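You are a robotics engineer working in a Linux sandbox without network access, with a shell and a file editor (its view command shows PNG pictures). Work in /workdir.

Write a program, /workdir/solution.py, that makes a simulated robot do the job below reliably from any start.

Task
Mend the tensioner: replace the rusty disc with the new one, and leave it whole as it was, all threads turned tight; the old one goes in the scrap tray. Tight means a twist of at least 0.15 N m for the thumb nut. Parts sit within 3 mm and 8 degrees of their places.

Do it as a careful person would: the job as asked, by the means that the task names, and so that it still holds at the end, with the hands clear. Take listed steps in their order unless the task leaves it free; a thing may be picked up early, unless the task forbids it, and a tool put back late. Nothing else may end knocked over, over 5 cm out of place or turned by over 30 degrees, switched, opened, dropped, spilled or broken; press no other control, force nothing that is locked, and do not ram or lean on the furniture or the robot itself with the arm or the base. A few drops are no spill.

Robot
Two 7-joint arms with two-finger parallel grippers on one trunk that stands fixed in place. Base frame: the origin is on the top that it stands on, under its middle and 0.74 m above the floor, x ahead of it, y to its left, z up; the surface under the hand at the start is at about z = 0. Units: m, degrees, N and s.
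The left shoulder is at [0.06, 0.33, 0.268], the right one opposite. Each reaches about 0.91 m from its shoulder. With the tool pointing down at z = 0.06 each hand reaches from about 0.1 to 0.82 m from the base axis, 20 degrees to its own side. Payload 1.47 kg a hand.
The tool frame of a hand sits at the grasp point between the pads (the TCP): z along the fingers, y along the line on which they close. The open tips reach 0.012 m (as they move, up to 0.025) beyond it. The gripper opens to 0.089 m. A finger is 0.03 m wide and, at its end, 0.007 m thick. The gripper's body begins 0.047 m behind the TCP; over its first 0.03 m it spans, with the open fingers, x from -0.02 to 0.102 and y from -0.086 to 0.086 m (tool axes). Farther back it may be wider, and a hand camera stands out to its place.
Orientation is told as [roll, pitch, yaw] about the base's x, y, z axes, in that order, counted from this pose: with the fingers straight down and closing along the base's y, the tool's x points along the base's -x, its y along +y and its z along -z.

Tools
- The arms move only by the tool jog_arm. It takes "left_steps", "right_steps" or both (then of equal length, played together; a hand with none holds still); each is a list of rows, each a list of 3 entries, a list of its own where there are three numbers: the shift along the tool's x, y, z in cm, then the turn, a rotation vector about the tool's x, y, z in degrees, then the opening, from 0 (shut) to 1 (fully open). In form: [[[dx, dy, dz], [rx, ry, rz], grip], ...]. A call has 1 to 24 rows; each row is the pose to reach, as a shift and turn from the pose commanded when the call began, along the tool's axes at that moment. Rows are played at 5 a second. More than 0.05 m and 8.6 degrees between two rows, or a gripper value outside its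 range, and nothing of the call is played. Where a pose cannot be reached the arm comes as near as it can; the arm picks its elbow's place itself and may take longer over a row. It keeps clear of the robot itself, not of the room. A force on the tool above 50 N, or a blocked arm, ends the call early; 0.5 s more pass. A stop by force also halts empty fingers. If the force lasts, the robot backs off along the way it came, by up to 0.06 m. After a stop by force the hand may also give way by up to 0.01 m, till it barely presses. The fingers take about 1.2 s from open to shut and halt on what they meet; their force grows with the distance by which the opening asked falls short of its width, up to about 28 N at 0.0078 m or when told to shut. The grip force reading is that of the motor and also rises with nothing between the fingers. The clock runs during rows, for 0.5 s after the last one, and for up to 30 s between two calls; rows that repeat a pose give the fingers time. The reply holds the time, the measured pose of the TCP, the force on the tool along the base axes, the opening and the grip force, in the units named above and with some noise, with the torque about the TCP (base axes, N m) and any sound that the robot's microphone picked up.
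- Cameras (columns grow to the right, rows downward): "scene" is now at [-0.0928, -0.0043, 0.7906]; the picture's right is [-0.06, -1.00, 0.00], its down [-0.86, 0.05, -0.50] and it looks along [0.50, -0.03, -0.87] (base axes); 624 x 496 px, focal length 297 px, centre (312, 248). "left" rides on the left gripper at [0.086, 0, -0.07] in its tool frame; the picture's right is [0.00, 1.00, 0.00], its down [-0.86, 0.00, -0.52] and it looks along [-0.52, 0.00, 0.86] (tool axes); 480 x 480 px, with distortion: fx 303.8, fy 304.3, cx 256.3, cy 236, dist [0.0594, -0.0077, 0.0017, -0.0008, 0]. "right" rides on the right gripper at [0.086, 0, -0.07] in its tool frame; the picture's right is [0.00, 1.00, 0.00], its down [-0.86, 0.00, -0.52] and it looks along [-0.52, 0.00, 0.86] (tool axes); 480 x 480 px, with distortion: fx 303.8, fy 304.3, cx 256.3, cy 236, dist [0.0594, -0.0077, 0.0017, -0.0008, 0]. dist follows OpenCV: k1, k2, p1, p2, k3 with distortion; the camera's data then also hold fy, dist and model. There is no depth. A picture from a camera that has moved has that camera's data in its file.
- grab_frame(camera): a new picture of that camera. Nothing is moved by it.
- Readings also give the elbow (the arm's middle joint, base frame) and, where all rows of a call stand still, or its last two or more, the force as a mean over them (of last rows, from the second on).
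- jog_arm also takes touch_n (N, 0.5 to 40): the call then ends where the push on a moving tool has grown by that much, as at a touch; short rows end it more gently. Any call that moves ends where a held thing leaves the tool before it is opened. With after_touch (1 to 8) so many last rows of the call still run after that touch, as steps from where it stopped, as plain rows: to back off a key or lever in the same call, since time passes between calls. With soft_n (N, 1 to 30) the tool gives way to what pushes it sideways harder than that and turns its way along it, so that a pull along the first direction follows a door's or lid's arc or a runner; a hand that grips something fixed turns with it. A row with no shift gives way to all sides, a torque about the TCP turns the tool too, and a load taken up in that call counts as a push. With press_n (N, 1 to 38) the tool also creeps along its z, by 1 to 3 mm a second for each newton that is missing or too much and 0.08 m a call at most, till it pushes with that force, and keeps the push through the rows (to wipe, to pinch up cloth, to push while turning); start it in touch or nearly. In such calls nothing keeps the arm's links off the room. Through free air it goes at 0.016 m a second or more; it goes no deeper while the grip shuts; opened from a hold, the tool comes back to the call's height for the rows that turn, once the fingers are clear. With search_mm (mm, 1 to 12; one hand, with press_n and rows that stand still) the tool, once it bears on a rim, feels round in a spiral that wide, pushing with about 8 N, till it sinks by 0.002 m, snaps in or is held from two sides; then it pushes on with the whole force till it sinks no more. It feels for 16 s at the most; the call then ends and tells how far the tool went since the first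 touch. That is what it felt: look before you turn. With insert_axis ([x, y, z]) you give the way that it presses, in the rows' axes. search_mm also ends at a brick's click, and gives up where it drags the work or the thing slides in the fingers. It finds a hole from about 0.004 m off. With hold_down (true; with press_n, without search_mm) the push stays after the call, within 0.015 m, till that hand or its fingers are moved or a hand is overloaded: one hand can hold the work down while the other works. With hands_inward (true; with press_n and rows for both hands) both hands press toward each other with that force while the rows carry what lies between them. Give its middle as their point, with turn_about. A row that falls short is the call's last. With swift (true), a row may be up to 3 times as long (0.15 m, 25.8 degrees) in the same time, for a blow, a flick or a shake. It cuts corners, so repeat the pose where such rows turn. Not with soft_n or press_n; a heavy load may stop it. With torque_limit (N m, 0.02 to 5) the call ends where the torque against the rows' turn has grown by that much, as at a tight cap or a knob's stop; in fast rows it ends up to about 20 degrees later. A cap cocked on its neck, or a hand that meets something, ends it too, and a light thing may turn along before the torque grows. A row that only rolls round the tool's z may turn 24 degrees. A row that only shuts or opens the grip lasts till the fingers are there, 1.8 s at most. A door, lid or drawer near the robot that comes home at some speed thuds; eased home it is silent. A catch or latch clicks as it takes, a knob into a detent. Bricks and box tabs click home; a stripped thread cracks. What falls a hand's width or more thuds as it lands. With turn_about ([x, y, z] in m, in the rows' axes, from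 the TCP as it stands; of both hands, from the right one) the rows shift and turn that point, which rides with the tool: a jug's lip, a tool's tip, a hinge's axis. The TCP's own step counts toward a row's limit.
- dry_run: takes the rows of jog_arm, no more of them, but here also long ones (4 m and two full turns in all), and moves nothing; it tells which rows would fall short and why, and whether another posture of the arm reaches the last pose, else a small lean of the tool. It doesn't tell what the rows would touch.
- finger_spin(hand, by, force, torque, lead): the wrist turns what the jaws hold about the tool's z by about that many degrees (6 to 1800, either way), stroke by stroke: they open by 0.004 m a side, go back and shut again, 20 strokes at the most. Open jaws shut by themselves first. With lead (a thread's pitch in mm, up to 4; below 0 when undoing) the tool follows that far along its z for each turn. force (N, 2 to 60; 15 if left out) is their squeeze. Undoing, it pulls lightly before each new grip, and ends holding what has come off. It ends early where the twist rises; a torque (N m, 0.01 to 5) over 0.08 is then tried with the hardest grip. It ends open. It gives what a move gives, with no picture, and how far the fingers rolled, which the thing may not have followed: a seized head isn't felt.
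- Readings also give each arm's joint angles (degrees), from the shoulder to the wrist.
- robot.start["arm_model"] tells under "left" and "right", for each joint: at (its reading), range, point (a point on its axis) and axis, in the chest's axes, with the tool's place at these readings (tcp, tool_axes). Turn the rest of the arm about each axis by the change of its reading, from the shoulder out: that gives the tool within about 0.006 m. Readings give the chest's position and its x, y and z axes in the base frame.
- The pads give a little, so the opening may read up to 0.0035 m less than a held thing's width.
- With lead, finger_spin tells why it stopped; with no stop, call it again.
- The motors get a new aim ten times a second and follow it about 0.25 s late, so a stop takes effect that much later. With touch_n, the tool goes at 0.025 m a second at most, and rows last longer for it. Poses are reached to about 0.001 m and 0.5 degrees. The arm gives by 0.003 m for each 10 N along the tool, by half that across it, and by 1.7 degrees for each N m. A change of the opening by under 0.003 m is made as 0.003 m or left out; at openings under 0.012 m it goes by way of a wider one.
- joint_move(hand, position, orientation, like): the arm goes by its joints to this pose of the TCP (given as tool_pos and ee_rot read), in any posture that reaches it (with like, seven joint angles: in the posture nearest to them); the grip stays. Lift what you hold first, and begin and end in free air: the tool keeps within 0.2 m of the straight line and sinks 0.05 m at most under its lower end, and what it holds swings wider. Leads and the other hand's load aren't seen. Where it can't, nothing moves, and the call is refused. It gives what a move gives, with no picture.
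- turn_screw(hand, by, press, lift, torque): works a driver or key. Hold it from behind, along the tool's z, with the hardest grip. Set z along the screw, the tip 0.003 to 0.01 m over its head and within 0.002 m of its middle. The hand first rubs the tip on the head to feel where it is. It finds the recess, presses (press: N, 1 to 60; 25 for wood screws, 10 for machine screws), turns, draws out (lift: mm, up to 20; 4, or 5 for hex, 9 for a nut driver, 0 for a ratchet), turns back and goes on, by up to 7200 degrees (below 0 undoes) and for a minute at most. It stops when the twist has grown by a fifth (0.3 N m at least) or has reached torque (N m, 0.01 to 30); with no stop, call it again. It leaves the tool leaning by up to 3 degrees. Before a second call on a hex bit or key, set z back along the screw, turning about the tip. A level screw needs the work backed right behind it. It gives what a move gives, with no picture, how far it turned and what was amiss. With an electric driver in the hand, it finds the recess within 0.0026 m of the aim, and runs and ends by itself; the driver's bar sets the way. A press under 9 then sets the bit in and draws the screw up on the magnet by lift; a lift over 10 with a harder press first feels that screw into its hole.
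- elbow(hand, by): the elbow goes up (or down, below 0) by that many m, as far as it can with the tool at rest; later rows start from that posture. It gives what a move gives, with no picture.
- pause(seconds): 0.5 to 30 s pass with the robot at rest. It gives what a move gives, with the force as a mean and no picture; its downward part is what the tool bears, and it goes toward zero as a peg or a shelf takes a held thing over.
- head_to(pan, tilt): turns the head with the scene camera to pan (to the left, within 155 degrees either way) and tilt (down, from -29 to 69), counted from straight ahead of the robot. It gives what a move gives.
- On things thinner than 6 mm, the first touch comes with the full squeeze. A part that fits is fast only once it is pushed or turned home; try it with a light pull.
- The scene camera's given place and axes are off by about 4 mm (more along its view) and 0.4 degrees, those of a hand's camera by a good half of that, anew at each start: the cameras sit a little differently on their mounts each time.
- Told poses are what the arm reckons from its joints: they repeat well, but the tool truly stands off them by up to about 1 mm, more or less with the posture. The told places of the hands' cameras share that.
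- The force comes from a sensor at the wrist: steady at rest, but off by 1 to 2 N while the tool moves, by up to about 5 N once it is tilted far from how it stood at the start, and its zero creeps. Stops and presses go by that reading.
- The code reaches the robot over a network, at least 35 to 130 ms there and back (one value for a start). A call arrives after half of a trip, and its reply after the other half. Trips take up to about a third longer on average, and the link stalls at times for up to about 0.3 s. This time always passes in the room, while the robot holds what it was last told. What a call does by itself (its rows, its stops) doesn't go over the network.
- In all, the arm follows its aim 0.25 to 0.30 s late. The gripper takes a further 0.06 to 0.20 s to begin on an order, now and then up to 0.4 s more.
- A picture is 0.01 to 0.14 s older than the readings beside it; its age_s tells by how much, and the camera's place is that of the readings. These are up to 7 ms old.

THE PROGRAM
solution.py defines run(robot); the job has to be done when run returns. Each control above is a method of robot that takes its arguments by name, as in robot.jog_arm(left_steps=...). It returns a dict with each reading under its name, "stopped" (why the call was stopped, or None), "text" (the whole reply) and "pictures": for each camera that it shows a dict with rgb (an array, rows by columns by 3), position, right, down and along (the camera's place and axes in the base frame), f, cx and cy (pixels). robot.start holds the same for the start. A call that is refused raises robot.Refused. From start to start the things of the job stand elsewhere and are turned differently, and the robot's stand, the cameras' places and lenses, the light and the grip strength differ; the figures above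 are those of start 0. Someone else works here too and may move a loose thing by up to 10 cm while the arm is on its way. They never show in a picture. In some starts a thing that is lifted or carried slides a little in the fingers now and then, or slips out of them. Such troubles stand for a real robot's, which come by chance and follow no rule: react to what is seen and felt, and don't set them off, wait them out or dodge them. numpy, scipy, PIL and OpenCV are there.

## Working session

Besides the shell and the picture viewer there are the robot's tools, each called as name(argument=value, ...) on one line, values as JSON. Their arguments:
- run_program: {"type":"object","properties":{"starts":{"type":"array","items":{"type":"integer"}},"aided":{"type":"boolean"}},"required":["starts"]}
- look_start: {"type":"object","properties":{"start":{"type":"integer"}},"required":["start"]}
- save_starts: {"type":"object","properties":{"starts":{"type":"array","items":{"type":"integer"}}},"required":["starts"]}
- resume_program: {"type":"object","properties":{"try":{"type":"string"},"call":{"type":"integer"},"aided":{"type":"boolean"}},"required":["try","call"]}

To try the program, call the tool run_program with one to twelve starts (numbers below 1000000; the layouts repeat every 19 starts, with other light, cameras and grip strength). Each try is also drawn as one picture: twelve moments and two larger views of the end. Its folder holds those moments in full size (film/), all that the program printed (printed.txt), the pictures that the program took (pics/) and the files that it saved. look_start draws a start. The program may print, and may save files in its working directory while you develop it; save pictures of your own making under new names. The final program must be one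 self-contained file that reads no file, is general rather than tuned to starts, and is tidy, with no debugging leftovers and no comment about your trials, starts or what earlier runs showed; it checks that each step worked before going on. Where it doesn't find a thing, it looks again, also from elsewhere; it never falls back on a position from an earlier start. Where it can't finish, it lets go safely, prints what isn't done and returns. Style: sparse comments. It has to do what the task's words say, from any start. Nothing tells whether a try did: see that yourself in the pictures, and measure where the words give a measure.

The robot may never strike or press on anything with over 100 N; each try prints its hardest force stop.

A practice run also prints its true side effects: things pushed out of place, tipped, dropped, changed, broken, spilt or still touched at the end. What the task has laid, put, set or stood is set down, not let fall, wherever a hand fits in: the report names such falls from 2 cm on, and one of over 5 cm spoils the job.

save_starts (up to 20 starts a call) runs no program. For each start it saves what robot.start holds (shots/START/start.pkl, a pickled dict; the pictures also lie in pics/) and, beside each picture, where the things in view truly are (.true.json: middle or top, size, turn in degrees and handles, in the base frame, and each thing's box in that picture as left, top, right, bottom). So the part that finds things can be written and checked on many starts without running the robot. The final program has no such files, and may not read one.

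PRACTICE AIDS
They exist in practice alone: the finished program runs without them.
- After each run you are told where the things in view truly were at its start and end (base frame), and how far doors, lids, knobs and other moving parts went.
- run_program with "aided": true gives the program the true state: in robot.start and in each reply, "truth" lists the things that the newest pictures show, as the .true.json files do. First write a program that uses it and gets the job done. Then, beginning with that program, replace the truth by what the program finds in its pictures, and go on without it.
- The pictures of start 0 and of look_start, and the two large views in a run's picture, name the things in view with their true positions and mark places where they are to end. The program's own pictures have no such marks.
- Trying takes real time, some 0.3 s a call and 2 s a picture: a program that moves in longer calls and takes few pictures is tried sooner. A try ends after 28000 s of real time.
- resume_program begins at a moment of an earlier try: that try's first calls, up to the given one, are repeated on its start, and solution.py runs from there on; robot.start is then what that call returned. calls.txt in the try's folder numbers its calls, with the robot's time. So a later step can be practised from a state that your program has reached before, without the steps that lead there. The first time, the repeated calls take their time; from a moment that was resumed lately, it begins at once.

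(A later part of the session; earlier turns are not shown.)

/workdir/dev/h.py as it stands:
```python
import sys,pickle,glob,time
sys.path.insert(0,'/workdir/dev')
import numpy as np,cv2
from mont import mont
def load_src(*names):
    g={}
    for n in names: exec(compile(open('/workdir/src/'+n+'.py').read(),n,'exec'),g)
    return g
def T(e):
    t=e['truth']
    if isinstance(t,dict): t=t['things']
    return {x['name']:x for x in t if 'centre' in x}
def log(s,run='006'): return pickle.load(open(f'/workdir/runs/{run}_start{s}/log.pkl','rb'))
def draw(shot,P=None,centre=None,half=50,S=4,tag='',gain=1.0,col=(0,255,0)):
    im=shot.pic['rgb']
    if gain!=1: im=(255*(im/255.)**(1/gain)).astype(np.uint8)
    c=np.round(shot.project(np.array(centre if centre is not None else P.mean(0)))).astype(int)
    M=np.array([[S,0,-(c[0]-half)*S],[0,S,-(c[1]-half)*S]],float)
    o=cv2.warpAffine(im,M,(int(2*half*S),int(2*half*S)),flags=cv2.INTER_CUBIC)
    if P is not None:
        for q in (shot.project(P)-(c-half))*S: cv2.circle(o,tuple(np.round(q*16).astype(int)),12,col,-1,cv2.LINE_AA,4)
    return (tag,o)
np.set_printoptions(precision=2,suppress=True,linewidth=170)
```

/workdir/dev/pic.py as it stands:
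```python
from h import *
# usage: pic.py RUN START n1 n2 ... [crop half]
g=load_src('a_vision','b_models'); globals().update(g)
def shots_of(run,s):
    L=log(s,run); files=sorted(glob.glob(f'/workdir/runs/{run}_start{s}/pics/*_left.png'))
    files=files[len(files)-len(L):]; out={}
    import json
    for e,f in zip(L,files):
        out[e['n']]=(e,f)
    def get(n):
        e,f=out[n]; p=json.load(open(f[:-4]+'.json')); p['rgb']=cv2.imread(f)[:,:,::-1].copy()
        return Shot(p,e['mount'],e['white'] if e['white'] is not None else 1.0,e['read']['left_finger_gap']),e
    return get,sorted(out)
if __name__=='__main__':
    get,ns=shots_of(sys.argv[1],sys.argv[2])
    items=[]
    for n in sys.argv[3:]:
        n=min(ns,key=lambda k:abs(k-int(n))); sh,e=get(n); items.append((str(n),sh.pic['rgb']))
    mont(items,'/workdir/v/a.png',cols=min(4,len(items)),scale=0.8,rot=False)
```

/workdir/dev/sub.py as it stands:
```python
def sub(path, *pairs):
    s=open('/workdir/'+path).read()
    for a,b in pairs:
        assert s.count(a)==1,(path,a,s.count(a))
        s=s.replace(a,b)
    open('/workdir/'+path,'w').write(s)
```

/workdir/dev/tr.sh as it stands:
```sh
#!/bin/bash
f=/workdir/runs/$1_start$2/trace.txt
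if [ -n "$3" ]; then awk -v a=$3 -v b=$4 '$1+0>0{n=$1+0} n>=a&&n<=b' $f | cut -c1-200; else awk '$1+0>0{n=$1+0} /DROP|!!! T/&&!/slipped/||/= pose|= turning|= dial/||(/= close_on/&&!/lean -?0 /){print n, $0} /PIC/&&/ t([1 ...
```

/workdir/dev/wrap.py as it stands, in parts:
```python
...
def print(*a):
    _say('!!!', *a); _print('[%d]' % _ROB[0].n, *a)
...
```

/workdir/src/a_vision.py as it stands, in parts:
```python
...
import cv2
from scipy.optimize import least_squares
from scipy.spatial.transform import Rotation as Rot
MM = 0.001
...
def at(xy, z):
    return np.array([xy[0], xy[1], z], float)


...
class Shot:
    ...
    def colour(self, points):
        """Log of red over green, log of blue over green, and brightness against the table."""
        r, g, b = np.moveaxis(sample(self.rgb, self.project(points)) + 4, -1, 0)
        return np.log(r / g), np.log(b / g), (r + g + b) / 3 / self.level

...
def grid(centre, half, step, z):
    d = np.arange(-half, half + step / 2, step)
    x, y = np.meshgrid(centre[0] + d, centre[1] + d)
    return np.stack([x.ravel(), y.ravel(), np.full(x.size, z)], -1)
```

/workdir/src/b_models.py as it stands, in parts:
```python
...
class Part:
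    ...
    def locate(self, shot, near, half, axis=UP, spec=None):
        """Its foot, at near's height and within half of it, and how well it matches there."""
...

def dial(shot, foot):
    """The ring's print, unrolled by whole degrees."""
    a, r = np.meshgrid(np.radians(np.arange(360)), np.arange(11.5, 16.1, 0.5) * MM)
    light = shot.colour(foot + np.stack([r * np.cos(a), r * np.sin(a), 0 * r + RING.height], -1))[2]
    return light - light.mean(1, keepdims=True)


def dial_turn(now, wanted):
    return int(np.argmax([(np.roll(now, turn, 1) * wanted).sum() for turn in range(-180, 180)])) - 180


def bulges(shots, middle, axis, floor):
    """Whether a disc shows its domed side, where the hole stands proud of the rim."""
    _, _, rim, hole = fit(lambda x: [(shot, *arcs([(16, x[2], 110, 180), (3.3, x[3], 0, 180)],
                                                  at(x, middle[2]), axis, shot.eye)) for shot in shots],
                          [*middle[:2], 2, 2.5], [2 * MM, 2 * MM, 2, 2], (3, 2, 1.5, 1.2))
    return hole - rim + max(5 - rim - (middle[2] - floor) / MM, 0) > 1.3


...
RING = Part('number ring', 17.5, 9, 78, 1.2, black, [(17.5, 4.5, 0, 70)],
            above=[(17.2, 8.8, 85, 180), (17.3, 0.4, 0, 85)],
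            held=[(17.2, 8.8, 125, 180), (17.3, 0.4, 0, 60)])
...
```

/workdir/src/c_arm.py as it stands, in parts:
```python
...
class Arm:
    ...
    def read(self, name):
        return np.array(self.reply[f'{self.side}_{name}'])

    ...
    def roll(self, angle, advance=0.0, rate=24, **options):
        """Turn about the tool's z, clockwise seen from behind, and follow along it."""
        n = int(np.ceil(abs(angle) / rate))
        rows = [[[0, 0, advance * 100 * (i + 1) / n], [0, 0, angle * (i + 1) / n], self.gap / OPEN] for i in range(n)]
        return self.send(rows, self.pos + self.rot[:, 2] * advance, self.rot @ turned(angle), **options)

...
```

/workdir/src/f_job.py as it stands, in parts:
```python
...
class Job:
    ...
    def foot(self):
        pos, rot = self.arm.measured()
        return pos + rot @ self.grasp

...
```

View /workdir/v/a.png

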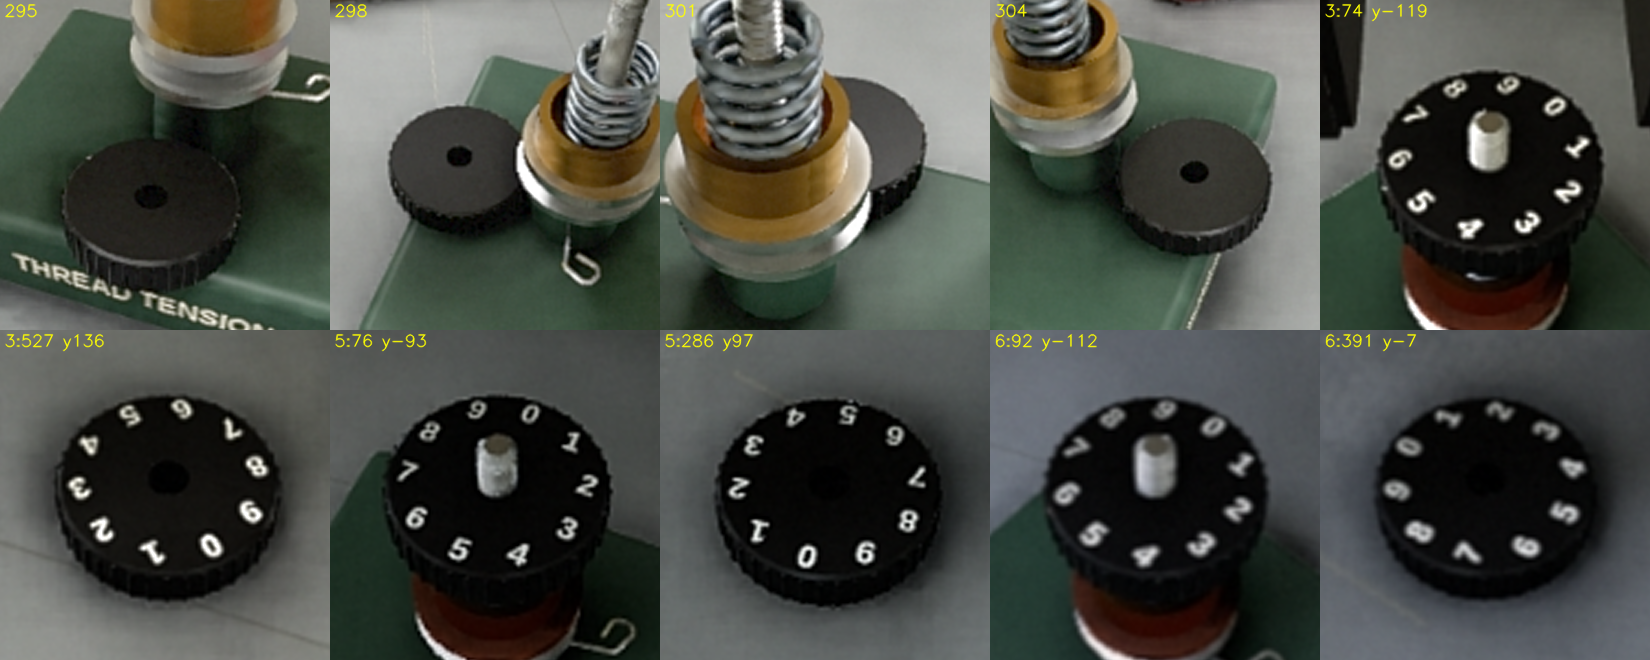

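```bash
cd /workdir && dev/tr.sh 018 6 345 357 | grep -v dry | cut -c1-170; tail -1 runs/018_start6/trace.txt; dev/tr.sh 018 5 286 303 | cut -c1-150; dev/tr.sh 018 6 340 346 | grep dry | head -3
```

```text
      = turning_place (number ring) ([ 266. -236.    0.], [ 288.6 -227.8   23.6], 20.01)
347 559.8 nfollow<travel<lean_over [ 268.5 -188.3   64.3] [0.3, 0.0, 25.5] F [1.0, 0.2, -0.1] T 0.0 g 0.0348 q3 28 q7 -73  e[-0.1  0.3 -0.7]
348 561.4 nfollow<travel<lean_over [ 288.5 -228.    63.2] [0.1, -0.2, 20.0] F [1.2, 0.3, -0.1] T 0.0 g 0.0348 q3 27 q7 -78  e[-0.1 -0.2 -0.4]
349 564.6 nfollow<travel<lean_over [ 288.8 -227.6   63.5] [0.2, 66.1, 20.2] F [3.8, -2.0, -1.6] T -0.43 g 0.0348 q3 51 q7 -114  e[ 0.2  0.2 -0.1]
350 566.5 feel<lower<rehandle [ 287.4 -228.1   38.5] [0.0, 66.3, 20.0] F [3.8, -2.0, -1.5] T -0.42 g 0.0348 q3 50 q7 -116 the left wrist leant on something, up to 14 N | 
351 567.7 fingers<release<rehandle [ 287.5 -228.7   39.4] [0.0, 66.3, 20.0] F [3.9, -2.0, -1.4] T -0.42 g 0.0467 q3 50 q7 -116  e[ 0.1 -0.6  0.9]
352 568.9 nfollow<rehandle<pick_up [ 287.6 -228.7   79.2] [-0.1, 66.3, 19.9] F [3.9, -2.0, -1.5] T -0.43 g 0.0467 q3 52 q7 -113  e[ 0.2 -0.6  0.7]
353 572.1 nfollow<travel<straighten [ 288.  -228.9   79.2] [0.1, -0.1, 20.1] F [1.2, 0.2, -0.2] T 0.0 g 0.0467 q3 29 q7 -78  e[ 0.6 -0.8  0.7]
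354 573.7 fingers<seek<pick_up [ 287.9 -228.8   79.1] [0.1, -0.1, 20.1] F [1.2, 0.3, -0.2] T 0.0 g 0.0884 q3 29 q7 -78  e[ 0.5 -0.7  0.6]
356 576.6 nfollow<travel<examine [ 249.9 -224.9   60.8] [0.1, -0.2, -35.1] F [1.1, 0.2, -0.1] T 0.0 g 0.0884 q3 39 q7 -123  e[ 0.3 -0.4  0.8]
357 PIC examine<seek new disc [303  65  53] y-127 t0; number ring [ 293 -225    5] y-7 t0; tensioner leaflet [573 -27 133] y-91 t0
mount [-0.06161935 -1.20829505  0.20403266 -0.59766996  0.28670425 -0.02223084] wall 0.46600000000000047
286 PIC approach<pick_up 
      = locate (number ring) ([ 2.524e+02 -2.229e+02 -1.000e-01], 0.8826)
      = dial_turn () 171
287 455.9 nfollow<pick_up<experiment [ 251.9 -223.3   57.5] [-0.1, -0.1, 19.9] F [-0.5, 0.1, 0.3] T -0.01 g 0.0488 q3 20 q7 -79  e[-0.5 -0.4 -0.5]
      = close_on number ring [ 252.4 -222.9   25.4] yaw 20 lean 0 w 35
288 458.4 feel<close_on<take [ 252.7 -223.3   24.9] [-0.1, -0.1, 19.9] F [-0.8, 0.4, 0.1] T 0.0 g 0.0488 q3 19 q7 -78  e[ 0.3 -0.4 -0.5]
289 459.8 fingers<grip<close_on [ 252.6 -223.4   25. ] [-0.1, -0.1, 19.9] F [-0.7, 0.2, 0.5] T -0.01 g 0.0345 q3 19 q7 -78  e[ 0.2 -0.5 -0.4]
290 PIC pick_up<experiment 
      = locate (number ring) ([ 2.528e+02 -2.234e+02 -1.000e-01], 0.8128)
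      = in_hand () ([-0.1 -0.  25.1], 0.8128)
291 461.4 nfollow<pick_up<experiment [ 252.3 -223.    45.6] [-0.1, -0.1, 19.9] F [-0.6, -0.1, -0.1] T -0.01 g 0.0345 q3 20 q7 -78  e[-0.1 -0.1  0.2]
292 466.1 nfollow<travel<put_on [301.2  -1.  108.9] [-0.1, -0.1, 19.9] F [-0.6, 0.2, -0.2] T -0.02 g 0.0345 q3 23 q7 -106  e[-0.  -0.3 -0.1]
293 468.1 nfollow<travel<put_on [313.7  56.7 134.5] [-0.1, -0.1, 19.9] F [-0.5, -0.1, 0.2] T -0.01 g 0.0345 q3 18 q7 -116  e[-0.2 -0.4 -0.5]
294 PIC over_post<put_on number ring [314  57 114] y96 t0
      = find_post () ([313.8  56.9], 0.9544)
      = locate (number ring) ([314.1  56.2 109.4], 0.916)
      = in_hand () ([-0.1 -0.6 25.1], 0.916)
295 470.6 roll<turn_to<put_on [313.9  57.2 134. ] [0.0, 0.2, -169.3] F [-0.7, 0.0, 0.1] T -0.01 g 0.034 q3 37 q7 49  e[ 0.   0.1 -1. ]
296 471.9 nfollow<put_on<experiment [313.8  56.  123.1] [0.0, 0.2, -169.3] F [-1.0, 0.0, 0.1] T -0.01 g 0.034 q3 37 q7 50  e[-0.3 -0.4 -1. ]
297 474.0 put_on<experiment [313.9  56.7 116. ] [0.0, 0.2, -169.3] F [-0.5, 0.5, 0.2] T -0.01 g 0.034 q3 38 q7 50 stopped in row 8: touch; =line
298 481.3 press<put_on<experiment [313.3  57.9  99.5] [0.9, 0.2, -169.2] F [-0.1, -0.2, 1.0] T -0.01 g 0.034 q3 38 q7 51 went: [-0.001, 0.0011, 0.0001
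299 482.3 fingers<release<put_on [313.3  58.   99.4] [0.9, 0.2, -169.2] F [-0.8, -0.1, 0.3] T -0.01 g 0.0465 q3 38 q7 51  e[ 0.   0.1 -0.1]
300 483.6 nfollow<put_on<experiment [313.   58.3 134.9] [0.2, 0.3, -169.2] F [-0.6, 0.2, 0.4] T -0.01 g 0.0465 q3 36 q7 49  e[-0.3  0.4 -0.1]
301 488.2 nfollow<travel<over_post [313.8  57.3 135.2] [-0.3, 0.0, 60.9] F [-0.7, 0.1, 0.3] T -0.01 g 0.0465 q3 20 q7 -76  e[0.1 0.1 0.2]
302 490.5 nfollow<travel<over_post [313.8  57.  135.3] [0.0, -0.2, 20.1] F [-0.9, -0.1, 0.3] T -0.01 g 0.0465 q3 16 q7 -115  e[-0.   0.   0.3]
303 PIC over_post<on_post number ring [313  57  83] y-94 t0
      = find_post () ([313.6  57.2], 0.9843)
      = on_post (number ring) (0.0776, .)
340 dry SHORT left hand would fall short: row 11, 12, 13, 14, 15, 16 (row 11: the arm would meet the other arm; short by 0.011 m and 7.0 degrees; no clear posture r
341 dry SHORT left hand would fall short: row 11, 12, 13, 14, 15, 16 (row 11: the arm would meet the other arm; short by 0.011 m and 9.0 degrees; another posture of
342 dry SHORT left hand would fall short: row 10, 11, 12, 13, 14, 15, 16 (row 10: the arm would meet the other arm; short by 0.005 m and 3.0 degrees; no clear postu
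```

```bash
cd /workdir && python3 - <<'E'
import sys; sys.path.insert(0,'/workdir/dev')
from sub import sub
s=open('src/b_models.py').read()
a=s.index('def dial(shot'); b=s.index('def bulges(')
s=s[:a]+'''def dial(shot, foot):
    """The ring's print, unrolled by whole degrees."""
    a, r = np.meshgrid(np.radians(np.arange(360)), np.arange(11.5, 16.1, 0.4) * MM)
    light = shot.colour(foot + np.stack([r * np.cos(a), r * np.sin(a), 0 * r + RING.height], -1))[2]
    return light - gaussian_filter(light, (2, 4), mode=('nearest', 'wrap'))


def dial_turn(shot, foot, wanted):
    """The turn that brings the ring's numbers back to where they were."""
    spectra = [np.fft.rfft(dial(shot, place)).conj() for place in grid(foot, 0.6 * MM, 0.2 * MM, foot[2])]
    return int(np.argmax(np.fft.irfft((spectra * np.fft.rfft(wanted)).sum(1)).max(0)))


'''+s[b:]
open('src/b_models.py','w').write(s)
sub('src/a_vision.py',("from scipy.optimize","from scipy.ndimage import gaussian_filter\nfrom scipy.optimize"))
E
cd dev; cat > v7.py <<'E'
from pic import *
for run,s in [('018',3),('018',4),('018',5),('018',6),('016',2)]+[('010',k) for k in range(15,25)]:
    get,ns=shots_of(run,s); L={e['n']:e for e in log(s,run)}
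    ref=[n for n in ns if L[n]['stack'][-1]=='number ring' and not L[n]['held'] and 'over_post' in L[n]['where']][0]
    pk=[n for n in ns if L[n]['held']=='number ring' and 'pick_up' in L[n]['where']][-1]; pk=ns[ns.index(pk)-1]
    (a,ea),(b,eb)=get(ref),get(pk); ta,tb=T(ea)['number ring'],T(eb)['number ring']
    fa=RING.locate(a,at(ta['centre'],0.078),0.002)[0]; fb=RING.locate(b,at(tb['centre'],0),0.002)[0]
    w=dial(a,fa); sp=[np.fft.rfft(dial(b,p)).conj() for p in grid(fb,0.6*MM,0.2*MM,0)]
    c=np.fft.irfft((sp*np.fft.rfft(w)).sum(1)).max(0); k=np.argmax(c); o=np.roll(c,-k)[18:-18].max()
    print(s,int((dial_turn(b,fb,w)-ta['yaw']+tb['yaw']+180)%360-180),'%.2f'%(o/c.max()),end=' | ')
E
python3 v7.py; echo; cd ..; dev/tr.sh 018 5 310 373 | grep -E "PIC|roll<run_down|twist" | cut -c1-140 | tail -16
```

```text
3 0 0.68 | 4 0 0.79 | 5 1 0.66 | 6 0 0.83 | 2 0 0.67 | 15 0 0.72 | 16 1 0.77 | 17 0 0.71 | 18 0 0.64 | 19 0 0.63 | 20 0 0.76 | 21 0 0.67 | 22 0 0.69 | 23 0 0.72 | 24 0 0.73 | 
310 PIC pick_up<experiment 
313 PIC over_post<put_on thumb nut [314  57 114] y-64 t0
326 540.3 roll<run_down<put_on [313.4  57.2 117.8] [0.0, 0.0, -7.2] F [-0.6, 1.0, 0.3] T -0.02 g 0.0239 q3 14 q7 -142  e[-0.4  0.2  0.5]
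331 553.1 roll<run_down<put_on [312.6  57.2 116.6] [-0.1, 0.2, -7.4] F [-4.2, 0.1, 1.7] T 0.01 g 0.0228 q3 15 q7 -143  e[-1.2  0.2  0. ]
336 565.4 roll<run_down<put_on [313.8  57.1 115.8] [0.1, -0.2, -7.2] F [1.9, -0.1, 0.4] T 0.01 g 0.0228 q3 15 q7 -142  e[ 0.   0.1 -0. ]
341 577.6 roll<run_down<put_on [313.5  57.2 114.5] [-0.2, 0.0, -7.1] F [-0.5, -0.2, 0.5] T -0.03 g 0.0223 q3 15 q7 -142  e[-0.3  0.2 -0.6]
346 590.5 roll<run_down<put_on [313.4  57.2 114.2] [0.0, -0.1, -7.4] F [-0.9, 0.0, 0.6] T -0.02 g 0.0223 q3 15 q7 -142  e[-0.4  0.2 -0.2]
351 602.4 roll<run_down<put_on [313.6  57.2 114.7] [-0.1, 0.0, -7.4] F [-1.7, 0.7, 3.6] T 0.01 g 0.0223 q3 15 q7 -143  e[-0.2  0.2  0.3]
356 614.1 roll<run_down<put_on [313.5  57.4 114. ] [0.0, -0.1, -7.1] F [-1.1, -0.3, 0.4] T 0.01 g 0.0223 q3 15 q7 -142  e[-0.3  0.4 -0.4]
361 621.6 roll<run_down<put_on [313.5  57.3 115. ] [-0.1, 0.0, -105.0] F [-1.7, 0.4, 1.0] T -0.09 g 0.0223 q3 38 q7 114 stopped in row 3: th
362 622.5 roll<twist<run_down [313.5  57.3 115. ] [-0.1, 0.0, -108.5] F [-1.8, 0.1, 1.0] T 0.13 g 0.0223 q3 38 q7 111  e[0. 0. 0.]
363 623.3 roll<twist<run_down [313.5  57.3 115. ] [-0.1, 0.0, -112.5] F [-0.8, 0.9, 1.1] T 0.2 g 0.0223 q3 38 q7 107  e[0. 0. 0.]
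364 624.1 roll<twist<run_down [313.5  57.4 115. ] [-0.1, 0.0, -116.4] F [-0.9, -0.3, 0.2] T 0.26 g 0.0228 q3 37 q7 103  e[0.  0.1 0. ]
      = twist () 0.27
370 PIC over_post<on_post thumb nut [313  57  93] y177 t0
372 PIC find_tray<check_scrap 
```

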